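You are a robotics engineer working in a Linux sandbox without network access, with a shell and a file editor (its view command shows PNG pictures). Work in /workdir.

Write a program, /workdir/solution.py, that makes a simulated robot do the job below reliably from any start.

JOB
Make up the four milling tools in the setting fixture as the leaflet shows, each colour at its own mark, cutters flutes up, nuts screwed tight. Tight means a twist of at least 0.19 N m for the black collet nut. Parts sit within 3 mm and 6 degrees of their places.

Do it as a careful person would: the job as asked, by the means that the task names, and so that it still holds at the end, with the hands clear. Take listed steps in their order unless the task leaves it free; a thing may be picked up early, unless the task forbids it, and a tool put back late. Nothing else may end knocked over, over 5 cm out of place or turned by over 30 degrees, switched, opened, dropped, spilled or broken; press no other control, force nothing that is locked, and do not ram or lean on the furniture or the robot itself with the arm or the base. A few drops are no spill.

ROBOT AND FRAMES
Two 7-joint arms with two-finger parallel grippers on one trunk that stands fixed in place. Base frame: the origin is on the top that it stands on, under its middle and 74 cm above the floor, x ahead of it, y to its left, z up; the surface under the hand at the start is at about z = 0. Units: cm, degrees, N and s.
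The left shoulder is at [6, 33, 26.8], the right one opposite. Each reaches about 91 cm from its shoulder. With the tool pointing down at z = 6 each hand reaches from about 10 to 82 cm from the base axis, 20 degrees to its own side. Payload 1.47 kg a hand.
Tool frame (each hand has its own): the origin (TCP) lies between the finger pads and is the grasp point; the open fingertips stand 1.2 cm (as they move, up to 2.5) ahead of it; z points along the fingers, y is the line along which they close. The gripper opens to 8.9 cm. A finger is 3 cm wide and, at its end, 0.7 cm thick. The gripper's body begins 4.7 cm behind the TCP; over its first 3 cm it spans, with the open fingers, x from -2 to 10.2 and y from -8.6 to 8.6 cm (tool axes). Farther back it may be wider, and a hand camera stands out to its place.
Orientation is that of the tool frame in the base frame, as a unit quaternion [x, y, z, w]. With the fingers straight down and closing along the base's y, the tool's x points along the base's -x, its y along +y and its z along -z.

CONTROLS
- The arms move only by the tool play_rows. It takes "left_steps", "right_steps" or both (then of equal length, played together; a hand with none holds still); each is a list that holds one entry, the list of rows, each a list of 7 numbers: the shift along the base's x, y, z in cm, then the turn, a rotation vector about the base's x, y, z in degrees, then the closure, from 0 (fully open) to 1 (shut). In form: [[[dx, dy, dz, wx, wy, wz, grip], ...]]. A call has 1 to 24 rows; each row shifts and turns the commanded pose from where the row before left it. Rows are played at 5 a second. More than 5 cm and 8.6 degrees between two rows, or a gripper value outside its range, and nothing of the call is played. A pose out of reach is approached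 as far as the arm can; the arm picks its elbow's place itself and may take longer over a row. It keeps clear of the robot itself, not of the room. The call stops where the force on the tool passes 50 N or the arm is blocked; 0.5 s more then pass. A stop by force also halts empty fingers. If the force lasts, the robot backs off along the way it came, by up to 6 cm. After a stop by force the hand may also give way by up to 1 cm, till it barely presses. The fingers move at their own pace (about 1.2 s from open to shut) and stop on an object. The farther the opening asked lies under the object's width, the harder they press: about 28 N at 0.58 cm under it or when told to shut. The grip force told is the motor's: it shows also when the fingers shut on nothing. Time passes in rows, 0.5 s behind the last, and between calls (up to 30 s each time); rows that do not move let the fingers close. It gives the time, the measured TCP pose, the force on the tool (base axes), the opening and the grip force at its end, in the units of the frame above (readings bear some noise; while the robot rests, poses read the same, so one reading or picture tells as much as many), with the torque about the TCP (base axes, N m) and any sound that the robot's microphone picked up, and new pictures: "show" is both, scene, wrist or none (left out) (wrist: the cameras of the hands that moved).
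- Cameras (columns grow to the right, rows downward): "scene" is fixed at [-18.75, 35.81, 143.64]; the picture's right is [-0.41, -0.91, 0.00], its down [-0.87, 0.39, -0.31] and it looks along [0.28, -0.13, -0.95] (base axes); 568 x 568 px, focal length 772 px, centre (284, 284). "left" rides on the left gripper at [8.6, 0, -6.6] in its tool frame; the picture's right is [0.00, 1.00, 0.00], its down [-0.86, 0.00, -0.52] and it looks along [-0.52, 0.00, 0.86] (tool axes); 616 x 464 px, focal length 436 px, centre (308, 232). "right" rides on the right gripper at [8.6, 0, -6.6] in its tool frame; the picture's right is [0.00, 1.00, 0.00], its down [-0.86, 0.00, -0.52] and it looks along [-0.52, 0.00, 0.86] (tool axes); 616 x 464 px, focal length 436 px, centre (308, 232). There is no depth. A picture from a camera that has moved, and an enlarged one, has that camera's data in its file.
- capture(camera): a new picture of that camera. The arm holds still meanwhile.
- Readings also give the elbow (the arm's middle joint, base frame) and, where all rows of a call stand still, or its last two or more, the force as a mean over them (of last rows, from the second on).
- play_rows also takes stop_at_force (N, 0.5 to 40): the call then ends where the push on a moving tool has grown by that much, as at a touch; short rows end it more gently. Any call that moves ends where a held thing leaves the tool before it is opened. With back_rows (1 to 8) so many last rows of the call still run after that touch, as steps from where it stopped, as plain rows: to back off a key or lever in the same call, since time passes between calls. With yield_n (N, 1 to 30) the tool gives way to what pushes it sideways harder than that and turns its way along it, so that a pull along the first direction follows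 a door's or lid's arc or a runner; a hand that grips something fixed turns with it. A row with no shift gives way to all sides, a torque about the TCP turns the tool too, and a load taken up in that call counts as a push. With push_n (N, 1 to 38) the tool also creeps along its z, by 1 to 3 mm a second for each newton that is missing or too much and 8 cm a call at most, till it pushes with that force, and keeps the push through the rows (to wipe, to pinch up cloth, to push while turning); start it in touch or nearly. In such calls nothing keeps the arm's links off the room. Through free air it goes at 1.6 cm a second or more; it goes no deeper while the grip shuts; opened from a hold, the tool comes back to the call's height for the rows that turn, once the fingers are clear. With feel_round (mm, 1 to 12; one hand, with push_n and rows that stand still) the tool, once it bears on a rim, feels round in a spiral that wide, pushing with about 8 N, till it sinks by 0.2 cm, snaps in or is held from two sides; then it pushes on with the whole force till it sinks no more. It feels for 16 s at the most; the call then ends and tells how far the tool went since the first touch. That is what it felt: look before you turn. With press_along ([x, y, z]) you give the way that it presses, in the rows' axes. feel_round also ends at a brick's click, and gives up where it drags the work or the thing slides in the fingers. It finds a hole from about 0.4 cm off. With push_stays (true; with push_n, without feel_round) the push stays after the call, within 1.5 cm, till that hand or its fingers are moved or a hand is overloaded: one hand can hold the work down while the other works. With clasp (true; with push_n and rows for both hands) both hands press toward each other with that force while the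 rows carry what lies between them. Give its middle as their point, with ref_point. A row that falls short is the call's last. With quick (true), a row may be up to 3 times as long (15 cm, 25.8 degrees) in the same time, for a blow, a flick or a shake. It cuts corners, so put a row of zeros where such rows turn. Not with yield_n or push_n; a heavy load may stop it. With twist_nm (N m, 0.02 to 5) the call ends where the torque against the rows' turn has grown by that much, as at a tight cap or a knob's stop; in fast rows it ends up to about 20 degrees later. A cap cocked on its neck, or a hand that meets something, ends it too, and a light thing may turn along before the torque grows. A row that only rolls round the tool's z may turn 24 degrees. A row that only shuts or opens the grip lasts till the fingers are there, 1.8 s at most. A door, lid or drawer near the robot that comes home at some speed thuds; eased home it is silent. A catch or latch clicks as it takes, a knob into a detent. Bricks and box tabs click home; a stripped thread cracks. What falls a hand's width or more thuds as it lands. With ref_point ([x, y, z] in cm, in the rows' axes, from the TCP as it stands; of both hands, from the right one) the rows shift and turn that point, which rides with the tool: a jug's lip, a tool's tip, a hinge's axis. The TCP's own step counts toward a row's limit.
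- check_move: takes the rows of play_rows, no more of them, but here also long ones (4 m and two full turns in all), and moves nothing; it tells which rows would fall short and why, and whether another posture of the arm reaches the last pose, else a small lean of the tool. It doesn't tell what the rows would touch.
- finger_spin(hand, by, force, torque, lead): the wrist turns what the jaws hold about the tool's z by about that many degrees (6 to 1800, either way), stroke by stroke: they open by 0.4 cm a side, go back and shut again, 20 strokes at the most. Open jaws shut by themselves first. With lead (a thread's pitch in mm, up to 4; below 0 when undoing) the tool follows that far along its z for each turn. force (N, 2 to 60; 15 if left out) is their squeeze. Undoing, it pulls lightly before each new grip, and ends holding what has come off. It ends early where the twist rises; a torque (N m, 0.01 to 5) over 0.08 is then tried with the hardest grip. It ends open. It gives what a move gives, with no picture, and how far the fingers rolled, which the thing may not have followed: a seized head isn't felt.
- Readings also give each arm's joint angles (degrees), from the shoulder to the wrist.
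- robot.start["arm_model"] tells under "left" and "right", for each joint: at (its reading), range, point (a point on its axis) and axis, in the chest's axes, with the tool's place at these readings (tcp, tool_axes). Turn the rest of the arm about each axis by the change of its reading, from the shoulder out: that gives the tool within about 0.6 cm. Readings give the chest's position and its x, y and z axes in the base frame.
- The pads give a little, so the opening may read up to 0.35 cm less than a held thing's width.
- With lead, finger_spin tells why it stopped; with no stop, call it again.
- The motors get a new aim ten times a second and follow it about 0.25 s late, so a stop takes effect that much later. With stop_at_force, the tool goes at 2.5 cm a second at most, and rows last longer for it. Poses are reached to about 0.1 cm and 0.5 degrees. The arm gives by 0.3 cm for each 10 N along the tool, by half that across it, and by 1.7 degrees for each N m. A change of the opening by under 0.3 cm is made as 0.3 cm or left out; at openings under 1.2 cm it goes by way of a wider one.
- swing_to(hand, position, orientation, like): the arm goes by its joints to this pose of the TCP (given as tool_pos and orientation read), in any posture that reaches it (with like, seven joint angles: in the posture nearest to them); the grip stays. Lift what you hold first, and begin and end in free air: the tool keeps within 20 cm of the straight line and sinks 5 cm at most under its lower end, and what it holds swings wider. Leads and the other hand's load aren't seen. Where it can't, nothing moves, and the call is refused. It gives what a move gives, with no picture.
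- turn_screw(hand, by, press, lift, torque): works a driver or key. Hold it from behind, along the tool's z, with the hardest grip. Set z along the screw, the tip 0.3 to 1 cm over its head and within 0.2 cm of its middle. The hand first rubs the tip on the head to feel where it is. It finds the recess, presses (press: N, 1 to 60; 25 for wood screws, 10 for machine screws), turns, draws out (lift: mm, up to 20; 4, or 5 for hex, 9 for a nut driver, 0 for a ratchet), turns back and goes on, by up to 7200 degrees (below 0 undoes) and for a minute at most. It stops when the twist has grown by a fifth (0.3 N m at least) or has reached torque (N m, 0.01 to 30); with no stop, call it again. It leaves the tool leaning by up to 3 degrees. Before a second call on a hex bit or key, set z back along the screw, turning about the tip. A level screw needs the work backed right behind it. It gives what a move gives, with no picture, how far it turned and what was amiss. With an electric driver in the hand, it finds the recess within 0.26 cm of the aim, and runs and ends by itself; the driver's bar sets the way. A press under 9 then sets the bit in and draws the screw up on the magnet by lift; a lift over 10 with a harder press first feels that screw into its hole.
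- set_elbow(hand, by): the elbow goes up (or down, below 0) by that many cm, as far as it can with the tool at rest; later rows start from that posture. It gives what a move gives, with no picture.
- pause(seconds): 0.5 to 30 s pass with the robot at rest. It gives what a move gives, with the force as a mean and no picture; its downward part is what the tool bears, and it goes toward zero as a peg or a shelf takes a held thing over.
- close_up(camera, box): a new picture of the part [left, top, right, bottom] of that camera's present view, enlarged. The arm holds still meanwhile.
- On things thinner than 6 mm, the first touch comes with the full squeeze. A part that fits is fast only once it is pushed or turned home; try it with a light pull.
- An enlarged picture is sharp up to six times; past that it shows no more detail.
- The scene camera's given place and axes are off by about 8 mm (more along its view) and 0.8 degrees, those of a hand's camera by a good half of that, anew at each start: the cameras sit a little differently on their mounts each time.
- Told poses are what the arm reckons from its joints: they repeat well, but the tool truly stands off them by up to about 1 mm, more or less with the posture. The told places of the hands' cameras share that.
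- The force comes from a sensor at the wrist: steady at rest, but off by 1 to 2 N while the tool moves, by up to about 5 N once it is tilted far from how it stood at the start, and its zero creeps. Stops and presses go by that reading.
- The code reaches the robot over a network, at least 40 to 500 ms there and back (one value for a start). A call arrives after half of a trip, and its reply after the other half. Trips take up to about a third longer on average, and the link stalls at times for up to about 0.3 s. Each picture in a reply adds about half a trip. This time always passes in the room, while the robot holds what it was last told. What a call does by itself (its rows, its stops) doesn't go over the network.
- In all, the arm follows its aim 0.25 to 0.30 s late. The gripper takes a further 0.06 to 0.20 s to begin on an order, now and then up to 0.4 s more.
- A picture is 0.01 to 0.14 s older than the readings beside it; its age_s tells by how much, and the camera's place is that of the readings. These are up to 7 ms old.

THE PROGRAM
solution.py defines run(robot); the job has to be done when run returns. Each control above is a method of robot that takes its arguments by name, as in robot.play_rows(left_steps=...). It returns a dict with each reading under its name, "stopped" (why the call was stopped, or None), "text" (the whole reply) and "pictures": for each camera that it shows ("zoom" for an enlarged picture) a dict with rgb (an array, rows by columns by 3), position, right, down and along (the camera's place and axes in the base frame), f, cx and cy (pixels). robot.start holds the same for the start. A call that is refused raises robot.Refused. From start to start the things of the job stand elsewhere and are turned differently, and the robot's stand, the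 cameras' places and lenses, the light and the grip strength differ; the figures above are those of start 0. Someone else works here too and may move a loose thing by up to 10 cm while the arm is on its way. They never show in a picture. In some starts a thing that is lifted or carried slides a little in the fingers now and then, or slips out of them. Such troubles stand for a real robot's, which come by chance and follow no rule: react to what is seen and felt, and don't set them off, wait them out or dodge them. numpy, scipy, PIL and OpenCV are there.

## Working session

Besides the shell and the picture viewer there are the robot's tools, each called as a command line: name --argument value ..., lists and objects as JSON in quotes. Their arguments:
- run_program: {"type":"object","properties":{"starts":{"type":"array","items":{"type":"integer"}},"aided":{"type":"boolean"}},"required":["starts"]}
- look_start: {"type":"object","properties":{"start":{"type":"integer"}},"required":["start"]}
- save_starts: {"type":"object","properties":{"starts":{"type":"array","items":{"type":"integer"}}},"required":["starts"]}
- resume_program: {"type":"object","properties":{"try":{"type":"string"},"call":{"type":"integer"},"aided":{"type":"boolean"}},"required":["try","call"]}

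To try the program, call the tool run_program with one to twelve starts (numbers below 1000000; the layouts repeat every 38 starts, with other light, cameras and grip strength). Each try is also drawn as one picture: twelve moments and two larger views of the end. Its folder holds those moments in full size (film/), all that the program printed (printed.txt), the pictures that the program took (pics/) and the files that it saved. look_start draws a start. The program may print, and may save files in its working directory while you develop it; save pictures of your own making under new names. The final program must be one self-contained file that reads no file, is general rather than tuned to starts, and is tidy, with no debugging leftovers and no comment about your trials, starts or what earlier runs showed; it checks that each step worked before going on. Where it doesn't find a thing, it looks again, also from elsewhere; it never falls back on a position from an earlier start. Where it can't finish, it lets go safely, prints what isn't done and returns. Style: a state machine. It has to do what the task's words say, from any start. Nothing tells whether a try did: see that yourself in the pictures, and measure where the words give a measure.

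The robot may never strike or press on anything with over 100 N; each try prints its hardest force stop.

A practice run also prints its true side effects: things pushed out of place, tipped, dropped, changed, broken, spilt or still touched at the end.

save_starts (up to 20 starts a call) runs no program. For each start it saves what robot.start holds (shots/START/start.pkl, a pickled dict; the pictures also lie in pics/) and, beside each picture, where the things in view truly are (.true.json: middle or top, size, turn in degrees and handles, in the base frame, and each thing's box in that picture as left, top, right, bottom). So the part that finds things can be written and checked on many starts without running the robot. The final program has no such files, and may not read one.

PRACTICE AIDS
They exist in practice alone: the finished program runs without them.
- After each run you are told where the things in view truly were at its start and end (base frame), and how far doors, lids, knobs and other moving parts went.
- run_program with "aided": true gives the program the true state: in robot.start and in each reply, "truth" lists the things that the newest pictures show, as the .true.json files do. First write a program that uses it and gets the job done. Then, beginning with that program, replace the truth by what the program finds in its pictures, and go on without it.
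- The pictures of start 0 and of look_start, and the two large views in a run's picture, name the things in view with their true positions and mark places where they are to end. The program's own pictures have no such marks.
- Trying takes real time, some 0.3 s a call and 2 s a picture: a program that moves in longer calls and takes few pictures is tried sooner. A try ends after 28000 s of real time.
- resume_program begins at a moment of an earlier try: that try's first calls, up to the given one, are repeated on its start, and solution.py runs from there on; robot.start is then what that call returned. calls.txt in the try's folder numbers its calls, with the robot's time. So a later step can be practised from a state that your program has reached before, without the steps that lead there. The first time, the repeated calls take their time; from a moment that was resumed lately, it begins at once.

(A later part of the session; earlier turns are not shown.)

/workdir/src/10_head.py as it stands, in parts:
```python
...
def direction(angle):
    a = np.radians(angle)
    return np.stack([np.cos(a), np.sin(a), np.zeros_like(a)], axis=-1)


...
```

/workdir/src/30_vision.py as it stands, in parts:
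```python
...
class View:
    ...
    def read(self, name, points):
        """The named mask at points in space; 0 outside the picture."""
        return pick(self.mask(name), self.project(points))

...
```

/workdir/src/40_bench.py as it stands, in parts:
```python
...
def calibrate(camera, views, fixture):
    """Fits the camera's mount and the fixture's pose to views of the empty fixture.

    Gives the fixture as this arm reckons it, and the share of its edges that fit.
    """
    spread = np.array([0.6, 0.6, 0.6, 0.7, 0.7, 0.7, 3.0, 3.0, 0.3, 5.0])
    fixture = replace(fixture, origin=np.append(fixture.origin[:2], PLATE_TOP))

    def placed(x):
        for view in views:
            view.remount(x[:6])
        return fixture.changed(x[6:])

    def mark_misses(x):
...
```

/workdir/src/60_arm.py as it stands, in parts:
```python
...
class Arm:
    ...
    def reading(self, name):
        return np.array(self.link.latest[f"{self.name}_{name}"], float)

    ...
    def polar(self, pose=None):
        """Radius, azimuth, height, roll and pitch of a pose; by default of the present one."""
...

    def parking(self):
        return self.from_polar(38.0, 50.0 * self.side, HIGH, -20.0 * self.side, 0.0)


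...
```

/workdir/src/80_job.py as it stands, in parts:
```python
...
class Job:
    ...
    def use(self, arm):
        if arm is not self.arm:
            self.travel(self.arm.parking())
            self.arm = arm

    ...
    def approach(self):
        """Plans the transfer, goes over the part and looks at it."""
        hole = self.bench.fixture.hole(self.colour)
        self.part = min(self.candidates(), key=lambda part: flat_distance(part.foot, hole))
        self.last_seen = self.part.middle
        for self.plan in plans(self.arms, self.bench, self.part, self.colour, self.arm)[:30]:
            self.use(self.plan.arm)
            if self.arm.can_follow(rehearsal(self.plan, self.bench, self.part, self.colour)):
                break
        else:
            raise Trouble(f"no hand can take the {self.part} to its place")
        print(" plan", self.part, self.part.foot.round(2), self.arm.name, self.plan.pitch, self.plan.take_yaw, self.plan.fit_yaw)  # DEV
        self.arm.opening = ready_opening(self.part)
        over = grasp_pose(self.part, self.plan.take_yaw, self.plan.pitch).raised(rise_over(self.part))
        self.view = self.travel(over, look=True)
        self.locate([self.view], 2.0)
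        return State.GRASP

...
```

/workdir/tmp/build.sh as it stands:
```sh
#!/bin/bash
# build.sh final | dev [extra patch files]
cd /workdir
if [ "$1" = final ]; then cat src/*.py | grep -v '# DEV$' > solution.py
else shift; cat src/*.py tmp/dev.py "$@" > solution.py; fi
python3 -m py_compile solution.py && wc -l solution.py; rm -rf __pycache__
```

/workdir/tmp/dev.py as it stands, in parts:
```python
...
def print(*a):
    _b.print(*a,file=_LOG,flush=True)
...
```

run_program --starts '[0,10]' --aided true

```text
start 0: the program ran to its end; ended at 87 s after 25 calls; force stops 0; side effects: none; picture: runs/011_start0/film.png
truly, at the start (base frame, cm): red tool holder middle [30.1, 55.5, 6.8], turned -43.0 degrees; red collet middle [33.1, -22.3, 2.3], turned -92.0 degrees; red milling cutter middle [44.6, -30.8, 4.8], turned -76.0 degrees; yellow tool holder middle [21.7, 52.2, 6.8], turned -108.0 degrees; yellow collet middle [32.8, -33.1, 2.3], turned -92.0 degrees; yellow milling cutter middle [42.0, -20.3, 4.8], turned -76.0 degrees; green tool holder middle [33.4, 47.1, 6.8], turned 2.0 degrees; green collet middle [33.3, -16.9, 2.3], turned -92.0 degrees; green milling cutter middle [43.3, -25.5, 4.8], turned -76.0 degrees; blue tool holder middle [25.0, 43.8, 6.8], turned -58.0 degrees; blue collet middle [32.9, -27.7, 2.3], turned -92.0 degrees; blue milling cutter middle [40.7, -15.1, 4.8], turned -76.0 degrees; black collet nut middle [17.3, -1.0, 1.3], turned 100.0 degrees; black collet nut middle [14.1, -10.2, 1.3], turned 103.0 degrees; black collet nut middle [22.0, -14.3, 1.3], turned 121.0 degrees; black collet nut middle [17.0, -28.8, 1.3], turned 58.0 degrees
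truly, at the end (base frame, cm): red tool holder middle [30.1, 55.5, 6.8], turned -43.0 degrees; red collet middle [33.1, -22.3, 2.3], turned -92.0 degrees; red milling cutter middle [44.6, -30.8, 4.8], turned -76.0 degrees; yellow tool holder middle [21.7, 52.2, 6.8], turned -108.0 degrees; yellow collet middle [32.8, -33.1, 2.3], turned -92.0 degrees; yellow milling cutter middle [42.0, -20.3, 4.8], turned -76.0 degrees; green tool holder middle [33.4, 47.1, 6.8], turned 2.0 degrees; green collet middle [33.3, -16.9, 2.3], turned -92.0 degrees; green milling cutter middle [43.3, -25.5, 4.8], turned -76.0 degrees; blue tool holder middle [25.0, 43.8, 6.8], turned -58.0 degrees; blue collet middle [32.9, -27.7, 2.3], turned -92.0 degrees; blue milling cutter middle [40.7, -15.1, 4.8], turned -76.0 degrees; black collet nut middle [17.3, -1.0, 1.3], turned 100.0 degrees; black collet nut middle [14.1, -10.2, 1.3], turned 103.0 degrees; black collet nut middle [22.0, -14.3, 1.3], turned 121.0 degrees; black collet nut middle [17.0, -28.8, 1.3], turned 58.0 degrees
REAL 64 CPU 4

start 10: the program ran to its end; ended at 90 s after 26 calls; force stops 0; side effects: none; picture: runs/011_start10/film.png
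truly, at the start (base frame, cm): red tool holder middle [37.2, -41.8, 6.8], turned 130.0 degrees; red collet middle [33.4, 37.7, 2.3], turned 95.0 degrees; red milling cutter middle [22.7, 45.7, 4.8], turned 74.0 degrees; yellow tool holder middle [45.9, -39.5, 6.8], turned 65.0 degrees; yellow collet middle [32.6, 48.4, 2.3], turned 95.0 degrees; yellow milling cutter middle [19.7, 35.3, 4.8], turned 74.0 degrees; green tool holder middle [34.9, -33.1, 6.8], turned 175.0 degrees; green collet middle [33.8, 32.3, 2.3], turned 95.0 degrees; green milling cutter middle [21.2, 40.5, 4.8], turned 74.0 degrees; blue tool holder middle [43.6, -30.8, 6.8], turned 115.0 degrees; blue collet middle [33.0, 43.1, 2.3], turned 95.0 degrees; blue milling cutter middle [18.2, 30.1, 4.8], turned 74.0 degrees; black collet nut middle [50.1, 12.4, 1.3], turned -115.0 degrees; black collet nut middle [48.1, 21.6, 1.3], turned -72.0 degrees; black collet nut middle [43.3, 28.0, 1.3], turned -89.0 degrees; black collet nut middle [49.9, 43.6, 1.3], turned -91.0 degrees
truly, at the end (base frame, cm): red tool holder middle [37.2, -41.8, 6.8], turned 130.0 degrees; red collet middle [33.4, 37.7, 2.3], turned 95.0 degrees; red milling cutter middle [22.7, 45.7, 4.8], turned 74.0 degrees; yellow tool holder middle [45.9, -39.5, 6.8], turned 65.0 degrees; yellow collet middle [32.6, 48.4, 2.3], turned 95.0 degrees; yellow milling cutter middle [19.7, 35.3, 4.8], turned 74.0 degrees; green tool holder middle [34.9, -33.1, 6.8], turned 175.0 degrees; green collet middle [33.8, 32.3, 2.3], turned 95.0 degrees; green milling cutter middle [21.2, 40.5, 4.8], turned 74.0 degrees; blue tool holder middle [43.6, -30.8, 6.8], turned 115.0 degrees; blue collet middle [33.0, 43.1, 2.3], turned 95.0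 degrees; blue milling cutter middle [18.2, 30.1, 4.8], turned 74.0 degrees; black collet nut middle [50.1, 12.4, 1.3], turned -115.0 degrees; black collet nut middle [48.1, 21.6, 1.3], turned -72.0 degrees; black collet nut middle [43.3, 28.0, 1.3], turned -89.0 degrees; black collet nut middle [49.9, 43.6, 1.3], turned -91.0 degrees
REAL 64 CPU 4
```

```bash
cd /workdir && wc -l src/*; grep -v '^  #' runs/011_start0/log.txt | cut -c1-230; cut -c1-200 runs/011_start10/log.txt
```

```text
  149 src/10_head.py
  134 src/20_parts.py
  320 src/30_vision.py
  162 src/40_bench.py
   84 src/50_stock.py
  170 src/60_arm.py
  114 src/70_plan.py
  298 src/80_job.py
 1431 total
 STATE SURVEY None None
 calibration right Fixture(origin=array([28.97428001, 14.95162517,  8.13248807]), yaw=np.float64(0.04855440221096956)) 0.8925739005046863 [-0.11  0.06 -0.36 -0.58  0.1   0.56] [0.99 1.   1.01]
 calibration left Fixture(origin=array([28.99912911, 15.00181323,  7.79868345]), yaw=np.float64(0.0009631259513548235)) 0.8937232524964337 [ 0.15 -0.13 -0.49 -0.29 -0.17  0.12] [1.   1.   1.01]
 STATE CHOOSE None None
 loose red holder [30.08 55.44  0.8 ]
 loose yellow holder [21.8  52.22  0.8 ]
 loose green holder [33.37 47.11  0.8 ]
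 loose blue holder [25.07 43.82  0.8 ]
 loose red collet [ 33.02 -22.43   0.6 ]
 loose yellow collet [ 32.75 -33.12   0.6 ]
 loose green collet [ 33.2 -17.    0.6]
 loose blue collet [ 32.83 -27.86   0.6 ]
 loose red cutter [ 44.83 -30.99   0.8 ]
 loose yellow cutter [ 41.98 -20.3    0.8 ]
 loose green cutter [ 43.32 -25.68   0.8 ]
 loose blue cutter [ 40.87 -14.87   0.8 ]
 loose black nut [ 21.94 -14.37  -0.  ]
 loose black nut [17.18 -0.94 -0.  ]
 loose black nut [ 16.66 -28.96  -0.  ]
 loose black nut [ 13.81 -10.18  -0.  ]
REAL 64 CPU 4
 STATE SURVEY None None
  #1 2 r 1.1 35.16,-30.1,38.03 yp -180.0,0.0 F 0.1,0.4,-0.5 Tz 0.0 w 8.88 0.0 j 71,-50,-36,121,-28,102,-140
  #2 24 r 6.6 32.03,-59.81,38.05 yp -14.4,-0.0 F 0.1,0.6,-0.3 Tz 0.0 w 8.88 0.0 j 12,-29,-42,110,-19,92,-13
  #3 2 r 7.7 30.4,-62.21,38.06 yp -30.1,0.1 F -0.5,0.5,0.1 Tz -0.02 w 8.88 0.0 j 7,-28,-43,110,-18,91,-2
  #4 1 l 8.6 38.4,7.69,38.04 yp -180.0,0.0 F -0.1,-0.1,0 Tz 0.0 w 8.88 0.0 j 46,-12,-7,105,-2,87,-141
  #5 24 l 14.0 33.77,59.17,37.97 yp 14.0,-0.0 F -0.1,0.1,-0.3 Tz 0.0 w 8.88 0.1 j -6,-21,-29,110,-10,89,-20
  #6 2 l 15.1 30.39,62.11,38.04 yp 30.0,0.1 F 0.1,0.1,-0.1 Tz -0.01 w 8.88 0.2 j -9,-22,-32,110,-11,89,-9
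  #7 19 l 19.6 33,-0.01,38 yp 0.0,11.9 F -0.1,0.3,-0.7 Tz -0.01 w 8.88 0.1 j 22,-18,28,110,-1,78,50
  #8 5 l 21.4 43.04,0.34,37.07 yp -0.2,10.1 F -0.2,0.1,-0.5 Tz 0.0 w 8.88 0.0 j 19,-3,25,99,-6,77,45
  #9 19 l 26.0 24.77,48.65,34.51 yp 125.0,0.0 F 0.2,0,0.2 Tz 0.0 w 8.88 0.0 j -24,-47,-10,135,-7,91,94
  #10 12 l 29.1 45.52,46.71,34.37 yp 44.6,-0.2 F 0,-0.1,-0.1 Tz 0.01 w 8.88 0.1 j -0,-12,-17,110,-4,82,28
  #11 12 l 32.3 47.18,25.96,34.55 yp -34.8,0.1 F 0,0,0 Tz 0.0 w 8.88 0.1 j 17,-12,-6,110,-1,82,-24
  #12 12 l 35.5 27.1,20.69,34.37 yp -115.6,0.3 F 0.3,0,-0.1 Tz 0.0 w 8.88 0.1 j 39,-46,-6,135,-4,91,-80
  #13 18 l 39.9 30.44,62.16,38.03 yp 30.4,-0.4 F 0.1,0,0 Tz -0.01 w 8.88 0.1 j -12,-21,-30,110,-10,89,-10
  #14 20 r 44.6 43.03,0.37,37.14 yp -0.2,9.6 F 0.3,0.8,-0.1 Tz -0.02 w 8.88 0.0 j 40,-1,5,97,-7,78,46
  #15 19 r 49.1 25.07,-48.17,34.38 yp -123.3,0.2 F 0,0.6,-0.2 Tz 0.0 w 8.88 0.1 j -3,-51,-20,135,-16,94,106
  #16 12 r 52.3 45.84,-45.88,34.45 yp -43.7,0.4 F 0.2,0.4,0.1 Tz 0.0 w 8.88 0.2 j 30,-16,-40,110,-11,82,35
  #17 12 r 55.5 46.96,-25.02,34.52 yp 36.5,-0.4 F 0.2,0.3,0.3 Tz 0.0 w 8.88 0.2 j 50,-14,-34,110,-8,83,-18
  #18 12 r 58.7 26.78,-20.26,34.36 yp 116.8,-0.2 F 0,0.4,0.1 Tz 0.0 w 8.88 0.0 j 68,-51,-21,134,-16,94,-64
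  #19 9 r 61.7 33.85,1.25,19.18 yp 158.0,0.0 F 0,0.5,0 Tz -0.01 w 8.88 0.1 j 92,-4,-40,127,-3,56,-105
  #20 16 r 65.7 37.47,1.9,19.18 yp 47.9,0.1 F 0,0.6,0 Tz 0.0 w 8.88 0.1 j 84,3,-36,121,2,57,-1
  #21 16 r 69.7 36.97,-1.57,19.16 yp -61.8,0.1 F 0.3,0.9,-0.3 Tz 0.0 w 8.88 0.1 j 77,-4,-32,127,-2,56,109
 calibration right Fixture(origin=array([ 3.59940073e+01, -1.12120831e-02,  7.97876858e+00]), yaw=np.float64(-179.91112224608497)) 0.8862928348909658 [ 0.24 -0.06  0.26 -0.08 -0.38 -0.53] [1.01 0.99 1
  #22 17 r 75.4 30.51,-62.07,38.09 yp -30.3,-0.3 F 0.1,1,0 Tz 0.0 w 8.88 0.0 j 41,-50,-53,106,-39,106,19
  #23 24 l 80.9 33.85,-0.5,19.19 yp -157.7,0.3 F 0.1,-0.1,0 Tz -0.01 w 8.88 0.1 j 43,-4,7,128,1,56,-108
  #24 1 l 81.8 33.84,-0.5,19.19 yp -157.6,0.4 F 0.1,0.1,0.1 Tz 0.0 w 8.88 0.0 j 43,-4,7,128,1,56,-108
  #25 16 l 85.8 37.51,-1.28,19.15 yp -47.5,-0.1 F 0,0,0.1 Tz 0.0 w 8.88 0.1 j 39,2,8,121,-0,57,0
  #26 16 l 89.7 36.94,2.21,19.12 yp 62.8,-0.3 F 0,0,0 Tz 0.0 w 8.88 0.0 j 36,-4,9,128,1,56,107
 calibration left Fixture(origin=array([ 3.60065483e+01, -4.15369475e-03,  7.86368023e+00]), yaw=np.float64(-180.09022498958626)) 0.899768696993061 [-0.01  0.06 -0.45 -0.29  0.29  0.14] [1.   0.99 1.0
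 STATE CHOOSE None None
 loose red holder [ 37.28 -41.77   0.8 ]
 loose yellow holder [ 45.93 -39.42   0.8 ]
 loose green holder [ 34.86 -33.05   0.8 ]
 loose blue holder [ 43.63 -30.68   0.8 ]
 loose red collet [33.39 37.64  0.6 ]
 loose yellow collet [32.53 48.42  0.6 ]
 loose green collet [33.85 32.28  0.6 ]
 loose blue collet [33.01 43.09  0.6 ]
 loose red cutter [22.48 45.8   0.8 ]
 loose yellow cutter [19.66 35.35  0.8 ]
 loose green cutter [21.09 40.55  0.8 ]
 loose blue cutter [18.06 30.17  0.8 ]
 loose black nut [48.15 21.59 -0.  ]
 loose black nut [43.29 28.   -0.  ]
 loose black nut [50.12 12.47 -0.  ]
 loose black nut [49.85 43.56 -0.  ]
REAL 64 CPU 4
```

```bash
cd /workdir && python3 - <<'E'
p='src/40_bench.py'; s=open(p).read()
s=s.replace("3.0, 3.0, 0.3, 5.0])","3.0, 3.0, 0.001, 5.0])")
open(p,'w').write(s)
p='src/60_arm.py'; s=open(p).read()
s=s.replace('''    def parking(self):''','''    def right_elbow(self):
        """Lifts the elbow back over the arm when it has drifted to one side."""
        aside = (self.reading("elbow") - self.base) @ direction(self.polar()[1] + 90)
        print(" elbow", round(aside, 1))  # DEV
        if abs(aside) > 5:
            self.link.latest = self.link.robot.set_elbow(hand=self.name, by=15)
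            print(" elbow", round((self.reading("elbow") - self.base) @ direction(self.polar()[1] + 90), 1))  # DEV

    def parking(self):''').replace("right_elbow","lift_elbow")
open(p,'w').write(s)
p='src/80_job.py'; s=open(p).read()
s=s.replace('''            self.use(self.plan.arm)
''','''            self.use(self.plan.arm)
            self.arm.lift_elbow()
''')
open(p,'w').write(s)
E
tmp/build.sh dev
```

```text
1488 solution.py
```

run_program --starts '[0,10]' --aided true

```text
start 0: the program ran to its end; ended at 5545 s after 4461 calls; force stops 0; side effects: none; picture: runs/012_start0/film.png
truly, at the start (base frame, cm): red tool holder middle [30.1, 55.5, 6.8], turned -43.0 degrees; red collet middle [33.1, -22.3, 2.3], turned -92.0 degrees; red milling cutter middle [44.6, -30.8, 4.8], turned -76.0 degrees; yellow tool holder middle [21.7, 52.2, 6.8], turned -108.0 degrees; yellow collet middle [32.8, -33.1, 2.3], turned -92.0 degrees; yellow milling cutter middle [42.0, -20.3, 4.8], turned -76.0 degrees; green tool holder middle [33.4, 47.1, 6.8], turned 2.0 degrees; green collet middle [33.3, -16.9, 2.3], turned -92.0 degrees; green milling cutter middle [43.3, -25.5, 4.8], turned -76.0 degrees; blue tool holder middle [25.0, 43.8, 6.8], turned -58.0 degrees; blue collet middle [32.9, -27.7, 2.3], turned -92.0 degrees; blue milling cutter middle [40.7, -15.1, 4.8], turned -76.0 degrees; black collet nut middle [17.3, -1.0, 1.3], turned 100.0 degrees; black collet nut middle [14.1, -10.2, 1.3], turned 103.0 degrees; black collet nut middle [22.0, -14.3, 1.3], turned 121.0 degrees; black collet nut middle [17.0, -28.8, 1.3], turned 58.0 degrees
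truly, at the end (base frame, cm): red tool holder middle [29.0, 28.5, 6.8], turned -91.0 degrees; red collet middle [29.0, 28.6, 12.3], turned 78.0 degrees; red milling cutter middle [29.0, 28.6, 14.6], turned 61.0 degrees; yellow tool holder middle [29.0, 19.5, 6.8], turned 90.0 degrees; yellow collet middle [32.8, -33.1, 2.3], turned -92.0 degrees; yellow milling cutter middle [42.0, -20.3, 4.8], turned -76.0 degrees; green tool holder middle [29.0, 10.5, 6.8], turned -91.0 degrees; green collet middle [29.0, 10.6, 12.3], turned -61.0 degrees; green milling cutter middle [29.0, 10.6, 14.6], turned 6.0 degrees; blue tool holder middle [29.0, 1.5, 6.8], turned -90.0 degrees; blue collet middle [29.0, 1.5, 12.3], turned -44.0 degrees; blue milling cutter middle [40.7, -15.1, 4.8], turned -76.0 degrees; black collet nut middle [29.0, 28.5, 13.0], turned 160.0 degrees; black collet nut middle [29.0, 10.5, 13.0], turned 32.0 degrees; black collet nut middle [22.0, -14.3, 1.3], turned 121.0 degrees; black collet nut middle [17.0, -28.8, 1.3], turned 58.0 degrees
screw, green nut: the nut turns without getting tight
screw, green nut: the nut turns without getting tight
screw, green nut: the nut turns without getting tight
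screw, green nut: the nut turns without getting tight
Not done: yellow collet not fitted, yellow cutter not fitted, blue cutter not fitted, yellow nut not fitted, blue nut not fitted, red nut not tight, yellow nut REAL 6991 CPU 26

start 10: the program ran to its end; ended at 11386 s after 8611 calls; force stops 0; side effects: none; picture: runs/012_start10/film.png
truly, at the start (base frame, cm): red tool holder middle [37.2, -41.8, 6.8], turned 130.0 degrees; red collet middle [33.4, 37.7, 2.3], turned 95.0 degrees; red milling cutter middle [22.7, 45.7, 4.8], turned 74.0 degrees; yellow tool holder middle [45.9, -39.5, 6.8], turned 65.0 degrees; yellow collet middle [32.6, 48.4, 2.3], turned 95.0 degrees; yellow milling cutter middle [19.7, 35.3, 4.8], turned 74.0 degrees; green tool holder middle [34.9, -33.1, 6.8], turned 175.0 degrees; green collet middle [33.8, 32.3, 2.3], turned 95.0 degrees; green milling cutter middle [21.2, 40.5, 4.8], turned 74.0 degrees; blue tool holder middle [43.6, -30.8, 6.8], turned 115.0 degrees; blue collet middle [33.0, 43.1, 2.3], turned 95.0 degrees; blue milling cutter middle [18.2, 30.1, 4.8], turned 74.0 degrees; black collet nut middle [50.1, 12.4, 1.3], turned -115.0 degrees; black collet nut middle [48.1, 21.6, 1.3], turned -72.0 degrees; black collet nut middle [43.3, 28.0, 1.3], turned -89.0 degrees; black collet nut middle [49.9, 43.6, 1.3], turned -91.0 degrees
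truly, at the end (base frame, cm): red tool holder middle [36.0, -13.5, 6.8], turned -90.0 degrees; red milling cutter middle [36.0, -13.4, 14.6], turned 27.0 degrees; yellow tool holder middle [36.0, -4.5, 6.8], turned 89.0 degrees; yellow milling cutter middle [35.9, -4.5, 14.6], turned 41.0 degrees; green tool holder middle [36.0, 4.5, 6.8], turned -91.0 degrees; green milling cutter middle [35.9, 4.5, 14.6], turned 40.0 degrees; blue tool holder middle [36.0, 13.5, 6.8], turned -91.0 degrees; blue collet middle [36.0, 13.5, 12.3], turned 129.0 degrees; blue milling cutter middle [36.0, 13.5, 14.6], turned 109.0 degrees; black collet nut middle [36.0, -13.5, 13.0], turned -144.0 degrees; black collet nut middle [36.0, -4.5, 13.0], turned -97.0 degrees; black collet nut middle [36.0, 4.5, 13.0], turned 127.0 degrees; black collet nut middle [36.0, 13.5, 13.0], turned -131.0 degrees; holder stand middle [40.4, -36.3, 3.9], turned 105.0 degrees; collet block middle [33.2, 40.4, 0.9], turned 95.0 degrees; cutter block middle [20.4, 37.9, 1.4], turned 74.0 degrees
screw, blue nut: the nut turns without getting tight
screw, blue nut: the nut turns without getting tight
screw, blue nut: the nut turns without getting tight
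screw, blue nut: the nut turns without getting tight
Not done: red nut not tight, yellow nut not tight, green nut not tight, blue nut not tight
REAL 12350 CPU 38
```

```bash
cd /workdir; n=$(grep -n 'STATE SCREW' runs/012_start0/log.txt | head -1 | cut -d: -f1); sed -n "$((n-12)),$((n+60))p" runs/012_start0/log.txt | cut -c1-250 | sed 's/ j [-0-9,]*//'; grep -v '^ ' runs/012_start0/log.txt | cut -c1-200 | uniq -c
```

```text
  #257 2 l 541.4 29.03,28.62,22.35 yp -90.0,0.6 F 0.6,-0.2,-1.5 Tz -0.03 w 4.12 27.6
  #258 1 l 542.2 29.02,28.45,22.05 yp -90.0,0.5 F 0.1,-0.3,-1.2 Tz -0.02 w 4.12 27.4
  #259 18 l 546.4 28.99,28.48,15.81 yp -90.0,0.2 F -0.5,0,-1.1 Tz 0.0 w 4.12 27.3 stopped in row 18 (left hand): the force on the tool changed by as much as was asked; the commanded pose now lies on the row's line, as far along
  #260 2 l 547.3 29,28.47,15.86 yp -90.0,0.2 F 0.2,-0.3,-1.3 Tz -0.02 w 4.12 27.4
  #261 3 l 564.9 28.99,28.51,15.17 yp -92.5,1.3 F 1,-1.5,4 Tz 0.03 w 4.04 26.0 the left tool went since the first touch: [-0.03, 0.0, -0.1]
  #262 1 l 566.0 28.98,28.5,15.17 yp -92.4,0.8 F 0.5,-0.3,0.3 Tz -0.01 w 4.04 25.3 stopped in row 1 (left hand): the force on the tool changed by as much as was asked; the commanded pose now lies on the row's line, as far along
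  #263 2 l 567.0 28.97,28.51,15.17 yp -92.4,1.0 F 3.8,0.9,-1.5 Tz -0.04 w 4.04 25.5
 proud -0.11032914648834335
 STATE RELEASE nut red
  #264 1 l 568.6 28.97,28.51,15.16 yp -92.4,1.0 F 0.1,-0.4,-0.4 Tz -0.01 w 6.19 0.1
  #265 7 l 570.6 28.89,28.48,24.11 yp -92.5,1.3 F 0.3,-0.4,-0.4 Tz -0.01 w 6.19 0.0
 STATE CHOOSE nut red
 STATE SCREW nut red
  #266 24 l 576.1 28.85,28.58,23.41 yp 97.5,-0.0 F 0.3,-0.5,-0.4 Tz -0.01 w 6.19 0.2
  #267 4 l 577.5 28.89,28.51,23.31 yp 129.2,-0.2 F 0.2,-0.6,-0.2 Tz -0.01 w 6.19 0.1
  #268 16 l 581.3 29,28.49,15.29 yp 128.9,-0.0 F 0.1,-0.3,-0.2 Tz 0.0 w 6.19 0.0
  #269 1 l 582.1 29,28.51,15.29 yp 128.9,-0.0 F 0.3,-0.3,-0.1 Tz 0.0 w 6.19 0.0
  #270 1 l 583.0 29,28.5,15.29 yp 128.9,-0.0 F 0.2,-0.3,-0.2 Tz -0.01 w 6.19 0.1
  #271 1 l 584.9 28.98,28.5,15.34 yp 128.6,-0.0 F 0.1,-0.3,0.1 Tz -0.01 w 4.2 27.1
  #272 12 l 588.8 29,28.54,15.2 yp -151.8,-0.3 F -1.7,0.2,3.5 Tz 0.03 w 4.15 27.4
  #273 1 l 590.0 29.01,28.51,15.11 yp -151.3,-0.2 F 0.4,-0.3,-0.4 Tz -0.01 w 5.21 0.0
 stroke 280 0.04
  #274 12 l 593.0 28.99,28.46,15.09 yp 129.1,0.2 F 0.4,-0.4,-0.4 Tz -0.03 w 5.21 0.1
  #275 1 l 593.8 29.03,28.57,15.28 yp 128.8,-0.1 F 0.2,-0.4,-0.5 Tz -0.01 w 5.24 0.1
  #276 1 l 595.7 29.01,28.54,15.27 yp 128.8,-0.1 F 0.1,-0.3,-0.2 Tz -0.01 w 4.15 27.3
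  #277 12 l 599.2 29.02,28.54,15.16 yp -151.2,-0.3 F 0.4,-0.5,0.3 Tz 0.03 w 4.15 27.5
  #278 1 l 600.4 29.02,28.54,15.16 yp -151.2,-0.3 F 0.2,-0.4,-0.4 Tz -0.01 w 5.21 0.0
 stroke 280 0.04
  #279 12 l 603.4 29.04,28.55,15.12 yp 129.2,-0.0 F 0.2,-0.4,-0.4 Tz 0.0 w 5.21 0.1
  #280 1 l 604.2 29,28.49,15.09 yp 128.6,-0.2 F 0.1,-0.3,-0.7 Tz 0.0 w 5.21 0.0
  #281 1 l 606.1 29.01,28.51,15.1 yp 128.6,-0.3 F 0.1,-0.6,-0.2 Tz 0.0 w 4.08 27.0
  #282 12 l 610.0 29.03,28.52,14.98 yp -151.2,-0.2 F 0,0.3,0.3 Tz 0.03 w 4.08 27.3
  #283 1 l 611.0 29.03,28.52,14.97 yp -151.3,-0.2 F 0.2,-0.5,-0.2 Tz -0.01 w 5.21 0.0
 stroke 280 0.03
  #284 12 l 614.0 28.94,28.47,14.89 yp 129.2,0.2 F 0.2,-0.7,-0.4 Tz -0.02 w 5.21 0.1
  #285 1 l 614.8 29.05,28.53,15.02 yp 129.1,-0.4 F 0.2,-0.6,-0.4 Tz -0.01 w 5.21 0.0
  #286 1 l 616.7 29.03,28.51,15.02 yp 129.1,-0.4 F 0.1,-0.5,-0.3 Tz -0.01 w 4.15 27.3
  #287 12 l 620.1 29.02,28.56,14.88 yp -116.8,-0.4 F 0.9,0.2,0.1 Tz -0.28 w 4.04 25.3 stopped in row 12 (left hand): the torque grew by the amount asked; the commanded pose is now the measured one
  #288 1 l 621.3 29.01,28.56,14.87 yp -116.3,-0.3 F 0.2,-0.5,-0.3 Tz -0.01 w 5.21 0.1
 stroke 246 -0.27
  #289 1 l 622.1 29.02,28.57,14.88 yp -100.7,-0.4 F 0.1,-0.5,-0.3 Tz -0.01 w 5.21 0.0
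  #290 1 l 622.9 28.98,28.51,14.87 yp -101.3,0.1 F 0.2,-0.3,-0.4 Tz 0.0 w 5.21 0.1
  #291 1 l 624.8 28.99,28.5,14.88 yp -101.3,0.1 F 0.1,-0.4,-0.2 Tz -0.01 w 4.2 26.8
  #292 17 l 627.5 28.99,28.52,14.79 yp -122.8,0.2 F -0.4,-0.6,0.4 Tz -0.05 w 4.04 24.6 stopped in row 9 (left hand): the torque grew by the amount asked; the commanded pose is now the measured one
  #293 1 l 628.7 28.99,28.52,14.79 yp -122.8,0.3 F 0.2,-0.4,-0.4 Tz 0.0 w 5.21 0.1
 stroke 22 -0.05
  #294 11 l 631.5 29.02,28.49,14.77 yp 129.4,0.4 F 0,-0.4,-0.4 Tz 0.0 w 5.21 0.0
  #295 1 l 632.3 29.01,28.5,14.85 yp 128.9,-0.0 F 0,-0.4,-0.3 Tz -0.01 w 5.21 0.1
  #296 1 l 634.2 28.99,28.49,14.9 yp 128.7,-0.0 F -0.2,-0.4,-0.1 Tz -0.02 w 4.2 26.9
  #297 12 l 635.1 29.01,28.5,14.87 yp 124.2,0.1 F 0.9,-0.3,0.1 Tz -0.15 w 4.04 27.5 stopped in row 2 (left hand): the torque grew by the amount asked; the commanded pose is now the measured one
  #298 1 l 636.3 29,28.5,14.86 yp 124.2,0.1 F 0,-0.4,-0.3 Tz 0.0 w 5.21 0.1
 stroke 4 -0.14
  #299 1 l 637.1 29.01,28.5,14.87 yp 124.2,0.1 F 0,-0.5,-0.2 Tz 0.0 w 5.21 0.0
  #300 1 l 637.9 29.01,28.5,14.87 yp 124.2,0.1 F 0.2,-0.5,-0.3 Tz 0.0 w 5.21 0.1
  #301 1 l 639.2 29,28.51,14.9 yp 124.2,0.1 F 0.6,-0.1,-0.2 Tz -0.01 w 4.04 27.9
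  #302 17 l 640.6 29,28.49,14.89 yp 118.2,0.2 F 0.1,-0.5,0.2 Tz -0.02 w 4.04 27.9 stopped in row 4 (left hand): the torque grew by the amount asked; the commanded pose is now the measured one
  #303 1 l 641.8 29,28.49,14.89 yp 118.2,0.2 F 0,-0.5,-0.3 Tz -0.01 w 5.21 0.0
 stroke 6 -0.02
  #304 1 l 642.6 28.98,28.49,14.86 yp 128.9,0.1 F 0,-0.4,-0.3 Tz -0.02 w 5.21 0.2
  #305 1 l 643.4 28.98,28.5,14.96 yp 128.8,0.0 F 0,-0.5,-0.4 Tz -0.01 w 5.21 0.1
  #306 1 l 645.3 28.98,28.5,14.96 yp 128.8,0.0 F 0.1,-0.7,-0.2 Tz -0.02 w 4.2 26.9
  #307 12 l 646.3 29.02,28.46,14.89 yp 112.2,-0.1 F 0.7,-0.9,-0.2 Tz -0.11 w 4.12 26.0 stopped in row 2 (left hand): the torque grew by the amount asked; the commanded pose is now the measured one
  #308 1 l 647.3 29.01,28.47,14.89 yp 112.2,-0.1 F 0.1,-0.4,-0.2 Tz -0.01 w 5.16 0.1
 stroke 17 -0.1
  #309 1 l 648.1 29.02,28.46,14.89 yp 112.2,-0.1 F 0.1,-0.5,-0.2 Tz -0.02 w 5.16 0.1
  #310 1 l 648.9 29.02,28.46,14.89 yp 112.2,-0.1 F 0.1,-0.5,-0.3 Tz -0.01 w 5.16 0.1
  #311 1 l 650.8 28.99,28.48,14.91 yp 112.2,-0.1 F 0.4,-0.6,0 Tz 0.0 w 4.12 27.5
  #312 17 l 651.9 29.02,28.5,14.88 yp 109.0,-0.1 F 0,-1.1,-0.1 Tz -0.02 w 4.15 28.3 stopped in row 3 (left hand): the torque grew by the amount asked; the commanded pose is now the measured one
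  #313 1 l 652.9 29.02,28.5,14.88 yp 109.0,-0.1 F -0.1,-0.6,-0.3 Tz -0.01 w 5.21 0.0
 stroke 3 -0.01
  #314 1 l 653.7 29.03,28.5,14.88 yp 129.0,0.0 F -0.1,-0.5,-0.2 Tz -0.02 w 5.21 0.0
  #315 1 l 654.5 28.99,28.51,14.86 yp 128.8,0.0 F -0.3,-0.5,-0.1 Tz -0.01 w 5.21 0.0
  #316 1 l 656.2 29.02,28.54,14.95 yp 128.8,-0.1 F 0,-0.6,0 Tz -0.01 w 4.2 27.6
      6 approach, yellow collet: the yellow collet is no longer where it was
      4 grasp, blue cutter: the blue cutter is no longer where it was
      2 approach, blue cutter: the blue cutter is no longer where it was
      6 screw, red nut: the nut turns without getting tight
      6 screw, green nut: the nut turns without getting tight
      1 Not done: yellow collet not fitted, yellow cutter not fitted, blue cutter not fitted, yellow nut not fitted, blue nut not fitted, red nut not tight, yellow nut not tight, green nut not tight, blue nut
      1 REAL 6991 CPU 26
```

```bash
cd /workdir && cat > tmp/lg.sh <<'E'
#!/bin/bash
# lg.sh run from-pattern nth count
f=$(ls -d /workdir/runs/$1 | tail -1)/log.txt
n=$(grep -n "$2" $f | sed -n "${3:-1}p" | cut -d: -f1)
sed -n "$((n-${5:-0})),$((n+${4:-30}))p" $f | sed 's/stopped in row \([0-9]*\) ([a-z]* hand): the force on the tool changed by as much.*/FORCE@\1/; s/stopped in row \([0-9]*\) ([a-z]* hand): the torque grew.*/TWIST@\1/' | if [ -z "$J" ]; then sed 's/ j [-0-9,]*//'; else cat; fi | cut -c1-${W:-260}
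E
chmod +x tmp/lg.sh; for r in 0 10; do grep -E '^ (plan|locate|proud|elbow)' runs/012_start$r/log.txt | python3 -c "
import sys,re
o=''
for l in sys.stdin:
    l=re.sub(r'(\.\d\d)\d+',r'\1',l.strip()); l=re.sub(r'locate \w+ \w+','loc',l); l=re.sub(' +',' ',l)
    o+=('\n' if l.startswith('plan') else ' | ')+l
print(o)"; done; J=1 tmp/lg.sh 012_start0 'STATE APPROACH' 1 32
```

```text
 | elbow -23.1 | elbow -2.3
plan red holder [30.1 55.44 0.8 ] left 0 316.0 270.05 | loc 0.80 0.78 [ 0.01 0.07 -0.04] 0.2 | loc 0.91 0.81 [ 0.02 -0.04 0.04] 0.3 | proud -0.00 | elbow 12.3 | elbow 6.0
plan yellow holder [21.77 52.12 0.8 ] left 0 71.0 270.05 | loc 0.69 0.39 [-0.06 0.11 -0.03] 0.4 | loc 0.84 0.44 [0. 0.02 0.06] 0.5 | proud 0.04 | elbow -0.3
plan green holder [33.37 47.13 0.8 ] left 0 2.0 270.05 | loc 0.85 0.78 [ 0.04 0.01 -0.05] 0.4 | loc 0.89 0.74 [0.03 0.01 0.05] 0.5 | proud 0.00 | elbow -3.3
plan blue holder [25.08 43.77 0.8 ] left 0 301.0 270.05 | loc 0.90 0.94 [-0.02 0.04 -0.04] 0.3 | loc 0.91 0.89 [ 0. -0.02 0.02] 0.4 | proud -0.02 | elbow -2.7
plan red collet [ 33.04 -22.4 0.6 ] left 0 225.0 270.05 | loc 0.88 0.94 [ 0.12 0.1 -0.03] 0.1 | loc 0.90 0.83 [ 0.03 -0.01 -0. ] 0.4 | proud 0.13 | elbow -18.5 | elbow -7.2
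plan yellow collet [ 32.7 -33.04 0.6 ] right 0 60.0 120.05 | loc 0.35 0.41 [ 0.02 -0.05 -0.01] 0.1 | elbow -4.1
plan yellow collet [ 32.69 -33.04 0.6 ] right 0 60.0 120.05 | loc 0.35 0.42 [ 0.06 -0.07 -0.01] 0.1 | elbow -5.8 | elbow -5.7
plan yellow collet [ 32.69 -33.11 0.6 ] right 0 60.0 120.05 | loc 0.34 0.41 [ 0.06 0.02 -0.01] 0.1 | elbow -7.8 | elbow -4.6
plan yellow collet [ 32.76 -33.06 0.6 ] right 0 60.0 120.05 | loc 0.35 0.41 [-0.01 -0.05 -0.01] 0.1 | elbow -6.4 | elbow -2.5
plan yellow collet [ 32.7 -33.23 0.6 ] right 0 60.0 120.05 | loc 0.36 0.43 [ 0.04 0.14 -0.01] 0.1 | elbow -4.2
plan yellow collet [ 32.69 -33.25 0.6 ] right 0 60.0 120.05 | loc 0.36 0.41 [ 0.04 0.16 -0.01] 0.1 | elbow -10.6 | elbow -1.2
plan green collet [ 33.23 -16.92 0.6 ] right 0 60.0 90.05 | loc 0.85 0.78 [ 0.02 -0.03 -0.03] 0.1 | loc 0.44 0.50 [-0. -0.03 -0.04] 0.3 | proud 0.09 | elbow -1.9
plan blue collet [ 32.93 -27.64 0.6 ] right 0 75.0 120.05 | loc 0.73 0.67 [-0.04 -0.06 -0.03] 0.1 | loc 0.48 0.41 [-0.01 -0.03 -0.04] 0.3 | proud 0.10 | elbow 2.2
plan red cutter [ 44.6 -30.88 0.8 ] right 0 30.0 90.05 | loc 0.49 0.61 [-0.14 0.06 -0. ] 0.1 | loc 0.62 0.57 [ 0.1 0.06 -0.02] 0.1 | proud -0.01 | elbow -3.9
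plan green cutter [ 43.28 -25.62 0.8 ] right 0 45.0 90.05 | loc 0.52 0.47 [-0.08 0.02 -0. ] 0.0 | loc 0.63 0.41 [ 0.07 0.06 -0.02] 0.1 | proud -0.04 | elbow -1.1
plan blue cutter [ 40.8 -14.98 0.8 ] right 0 60.0 90.05 | loc 0.44 0.36 [-0.15 -0.07 -0.01] 0.0 | loc 0.49 0.29 [-0. -0. -0.02] 0.1 | elbow 0.5
plan blue cutter [ 40.6 -14.94 0.8 ] right 0 60.0 90.05 | loc 0.42 0.46 [ 0.08 -0.13 -0.01] 0.0 | loc 0.48 0.30 [-0.02 0. -0.02] 0.1 | elbow -0.1
plan blue cutter [ 40.52 -15.06 0.8 ] right 0 60.0 90.05 | loc 0.42 0.45 [ 0.12 0.01 -0.01] 0.0 | loc 0.49 0.30 [ 0.02 -0.01 -0.02] 0.1 | elbow -0.5
plan blue cutter [ 40.59 -15. 0.8 ] right 0 60.0 90.05 | loc 0.40 0.38 [ 0.07 -0.06 -0.01] 0.0 | loc 0.49 0.29 [-0. -0.01 -0.02] 0.1 | elbow -1.6
plan blue cutter [ 40.58 -14.95 0.8 ] right 0 60.0 90.05 | loc 0.40 0.34 [ 0.08 -0.12 -0.01] 0.1 | elbow -2.6
plan blue cutter [ 40.58 -15.05 0.8 ] right 0 60.0 90.05 | loc 0.37 0.36 [ 0.08 0.01 -0.01] 0.0 | elbow -4.2 | elbow -4.2 | elbow 1.8
plan black nut [17.31 -0.99 -0. ] left 0 210.0 270.05 | loc 0.89 0.82 [ 0.1 0.01 -0.02] 0.2 | loc 0.96 0.79 [0.01 0.01 0.02] 0.6 | proud -0.11 | elbow -11.1 | elbow -2.0
plan black nut [ 14. -10.16 -0. ] left 0 240.0 270.05 | loc 0.92 0.77 [ 0.1 -0.02 -0.02] 0.2 | loc 0.94 0.75 [ 0. 0.02 -0.02] 0.4 | proud -0.05
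 | elbow -21.5 | elbow -4.2
plan red holder [ 37.25 -41.75 0.8 ] right 0 309.0 89.94 | loc 0.81 0.70 [ 0.02 -0.11 -0.02] 0.4 | loc 0.86 0.63 [ 0.02 -0.05 0.01] 0.7 | proud 0.02 | elbow 1.3
plan yellow holder [ 45.97 -39.45 0.8 ] right 0 65.0 89.94 | loc 0.79 0.72 [-0.05 -0.02 0.01] 0.4 | loc 0.88 0.74 [-0.01 0.02 -0.01] 0.5 | proud 0.02 | elbow 1.0
plan green holder [ 34.93 -33.08 0.8 ] right 0 355.0 89.94 | loc 0.87 0.79 [ 0.01 -0.03 -0.02] 0.4 | loc 0.88 0.74 [ 0.04 -0. -0.01] 0.6 | proud -0.03 | elbow -1.0
plan blue holder [ 43.6 -30.78 0.8 ] right 0 295.0 89.94 | loc 0.82 0.59 [ 0.02 -0.1 -0.02] 0.4 | loc 0.79 0.49 [ 0.03 -0.03 0.03] 0.6 | proud 0.00 | elbow 11.2 | elbow 5.4
plan red collet [33.41 37.64 0.6 ] left 0 60.0 -0.05 | loc 0.88 0.86 [ 0.02 0.01 -0.02] 0.1 | loc 0.89 0.84 [-0.01 -0.01 0.04] 0.3 | proud 0.13 | elbow 4.1
plan yellow collet [32.52 48.44 0.6 ] left 0 60.0 -15.05 | loc 0.88 0.87 [ 0.06 -0. -0. ] 0.0 | loc 0.88 0.78 [0.01 0.02 0.06] 0.0 | proud 0.10 | elbow 1.2
plan green collet [33.83 32.28 0.6 ] left 0 15.0 -30.05 | loc 0.91 0.75 [-0.01 -0. -0.03] 0.1 | loc 0.91 0.81 [-0.01 -0.01 0.02] 0.2 | proud 0.14 | elbow -1.8
plan blue collet [32.98 43.07 0.6 ] left 0 30.0 -30.05 | loc 0.85 0.81 [ 0.02 -0.03 -0.02] 0.1 | loc 0.87 0.73 [ 0. -0.01 0.03] 0.3 | proud 0.12 | elbow -2.9
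plan red cutter [22.48 45.61 0.8 ] left -10 30.0 -60.05 | loc 0.77 0.9 [ 0.14 0.08 -0. ] 0.0 | loc 0.83 0.92 [-0.01 0.01 -0.01] 0.1 | proud -0.01 | elbow 4.0
plan yellow cutter [19.72 35.38 0.8 ] left -20 0.0 -60.05 | loc 0.83 1.0 [-0.06 -0.07 0. ] 0.1 | loc 0.84 0.91 [0.02 0.01 0.02] 0.1 | proud 0.03 | elbow 3.4
plan green cutter [21.06 40.58 0.8 ] left -20 30.0 -45.05 | loc 0.84 0.90 [ 0.06 -0.08 -0.01] 0.1 | loc 0.90 0.89 [ 0.01 -0. 0.02] 0.1 | proud 0.02 | elbow 1.3
plan blue cutter [18.13 30.14 0.8 ] left -30 30.0 14.94 | loc 0.89 0.90 [ 0.07 -0.07 0. ] 0.1 | loc 0.90 0.89 [0.03 0.02 0.02] 0.3 | proud -6.81e-05 | elbow 0.8
plan black nut [50.08 12.43 -0. ] left 0 330.0 -60.05 | loc 0.95 0.86 [-0.07 -0. -0.02] 0.2 | loc 0.96 0.73 [-0.01 0.01 0.03] 0.6 | proud 0.00 | elbow 0.7
plan black nut [48.13 21.61 -0. ] left 0 345.0 -45.05 | loc 0.94 0.84 [-0.07 -0.02 -0.03] 0.3 | loc 0.96 0.83 [-0.02 0. 0.02] 0.7 | proud -3.94e-05 | elbow 0.2
plan black nut [43.32 27.99 -0. ] left 0 15.0 -30.05 | loc 0.93 0.82 [-0.06 -0.05 -0.04] 0.2 | loc 0.94 0.80 [-0.02 -0.01 0.02] 0.7 | proud -0.01 | elbow -2.8
plan black nut [49.82 43.56 -0. ] left 0 0.0 -45.05 | loc 0.94 0.83 [ 0. 0.01 -0.04] 0.3 | loc 0.96 0.82 [-0.02 -0. 0.03] 0.7 | proud -0.01
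 STATE APPROACH holder red
 elbow -23.1
  #26 set_elbow l 90.5 29.89,17.02,19.07 yp 72.2,0.4 F 0,-0.5,0 Tz 0.01 w 8.88 0.0 j 26,-35,7,154,4,61,102 left hand out of reach, approached as far as the arm can: row 1
 elbow -2.3
  #27 check_move  every row is in reach
 plan red holder [30.1  55.44  0.8 ] left 0 316.0 270.053688681194
  #28 17 l 94.6 30.1,55.45,18.04 yp -44.2,-0.4 F 0.2,-0.4,-0.1 Tz 0.02 w 5.59 0.0 j 20,-45,-56,146,-40,69,-54
 locate red holder 0.8015414476394653 0.7872340425531915 [ 0.01  0.07 -0.04] 0.2
 STATE GRASP holder red
  #29 1 l 95.5 30,55.52,15.95 yp -44.2,0.3 F 0.2,-0.5,-0.4 Tz 0.01 w 5.59 0.1 j 21,-45,-60,148,-41,66,-53
  #30 10 l 98.1 30.12,55.51,12.23 yp -44.2,0.1 F 0.1,-0.3,-0.1 Tz 0.01 w 5.59 0.1 j 23,-41,-66,151,-45,58,-53
 locate red holder 0.9164286851882935 0.8118279569892473 [ 0.02 -0.04  0.04] 0.3
  #31 1 l 99.1 30.14,55.51,12.24 yp -43.7,-0.4 F 0.3,-0.3,-0.1 Tz 0.02 w 5.59 0.1 j 23,-40,-66,151,-45,58,-52
  #32 3 l 100.9 30.12,55.5,12.24 yp -43.7,-0.4 F 0.2,0,0 Tz 0.04 w 3.6 27.8 j 23,-40,-66,151,-45,58,-52
  #33 8 l 103.2 30.11,55.48,20.69 yp -43.5,-0.4 F 0.3,-0.4,-4.7 Tz 0.01 w 3.6 28.0 j 20,-47,-53,143,-37,74,-54
 STATE CARRY holder red
  #34 13 l 106.4 28.98,28.52,21.77 yp -89.8,-0.8 F 0.2,-0.4,-4.6 Tz 0.01 w 3.6 28.2 j 42,-55,-25,157,-21,77,-57
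 STATE INSERT holder red
  #35 2 l 107.4 29,28.43,21.01 yp -89.8,-0.8 F 0,-0.4,-4.6 Tz 0.01 w 3.6 27.1 j 42,-55,-25,158,-22,76,-57
  #36 1 l 108.2 28.99,28.46,20.75 yp -89.4,-0.6 F 0.1,-0.3,-4.6 Tz 0.01 w 3.6 27.2 j 42,-55,-25,159,-22,75,-56
  #37 23 l 113.7 28.97,28.46,12.24 yp -89.4,-0.5 F 0,-0.5,-3 Tz 0.01 w 3.6 28.1 j 39,-48,-31,170,-28,57,-56 FORCE@23
  #38 2 l 114.7 28.97,28.46,12.24 yp -89.4,-0.6 F 0,-0.5,-3.1 Tz 0.01 w 3.6 27.7 j 39,-48,-31,170,-28,57,-56
 proud -0.0028545125835632845
 STATE RELEASE holder red
  #39 1 l 115.9 28.97,28.46,12.24 yp -89.8,-0.6 F 0.1,-0.2,0 Tz 0.02 w 5.56 0.1 j 39,-48,-31,170,-28,57,-57
  #40 6 l 117.7 29.03,28.49,18.28 yp -89.8,-0.5 F 0.1,-0.4,-0.2 Tz 0.01 w 5.56 0.0 j 40,-54,-26,162,-23,70,-57
 STATE CHOOSE holder red
 STATE APPROACH holder yellow
 elbow 12.3
  #41 set_elbow l 118.9 29.05,28.44,18.3 yp -89.4,-0.3 F 0.3,-0.5,0 Tz 0.0 w 5.56 0.1 j 26,-50,-13,163,-11,67,-68 left hand out of reach, approached as far as the arm can: row 1
 elbow 6.0
  #42 check_move  every row is in reach
 plan yellow holder [21.77 52.12  0.8 ] left 0 71.0 270.053688681194
```

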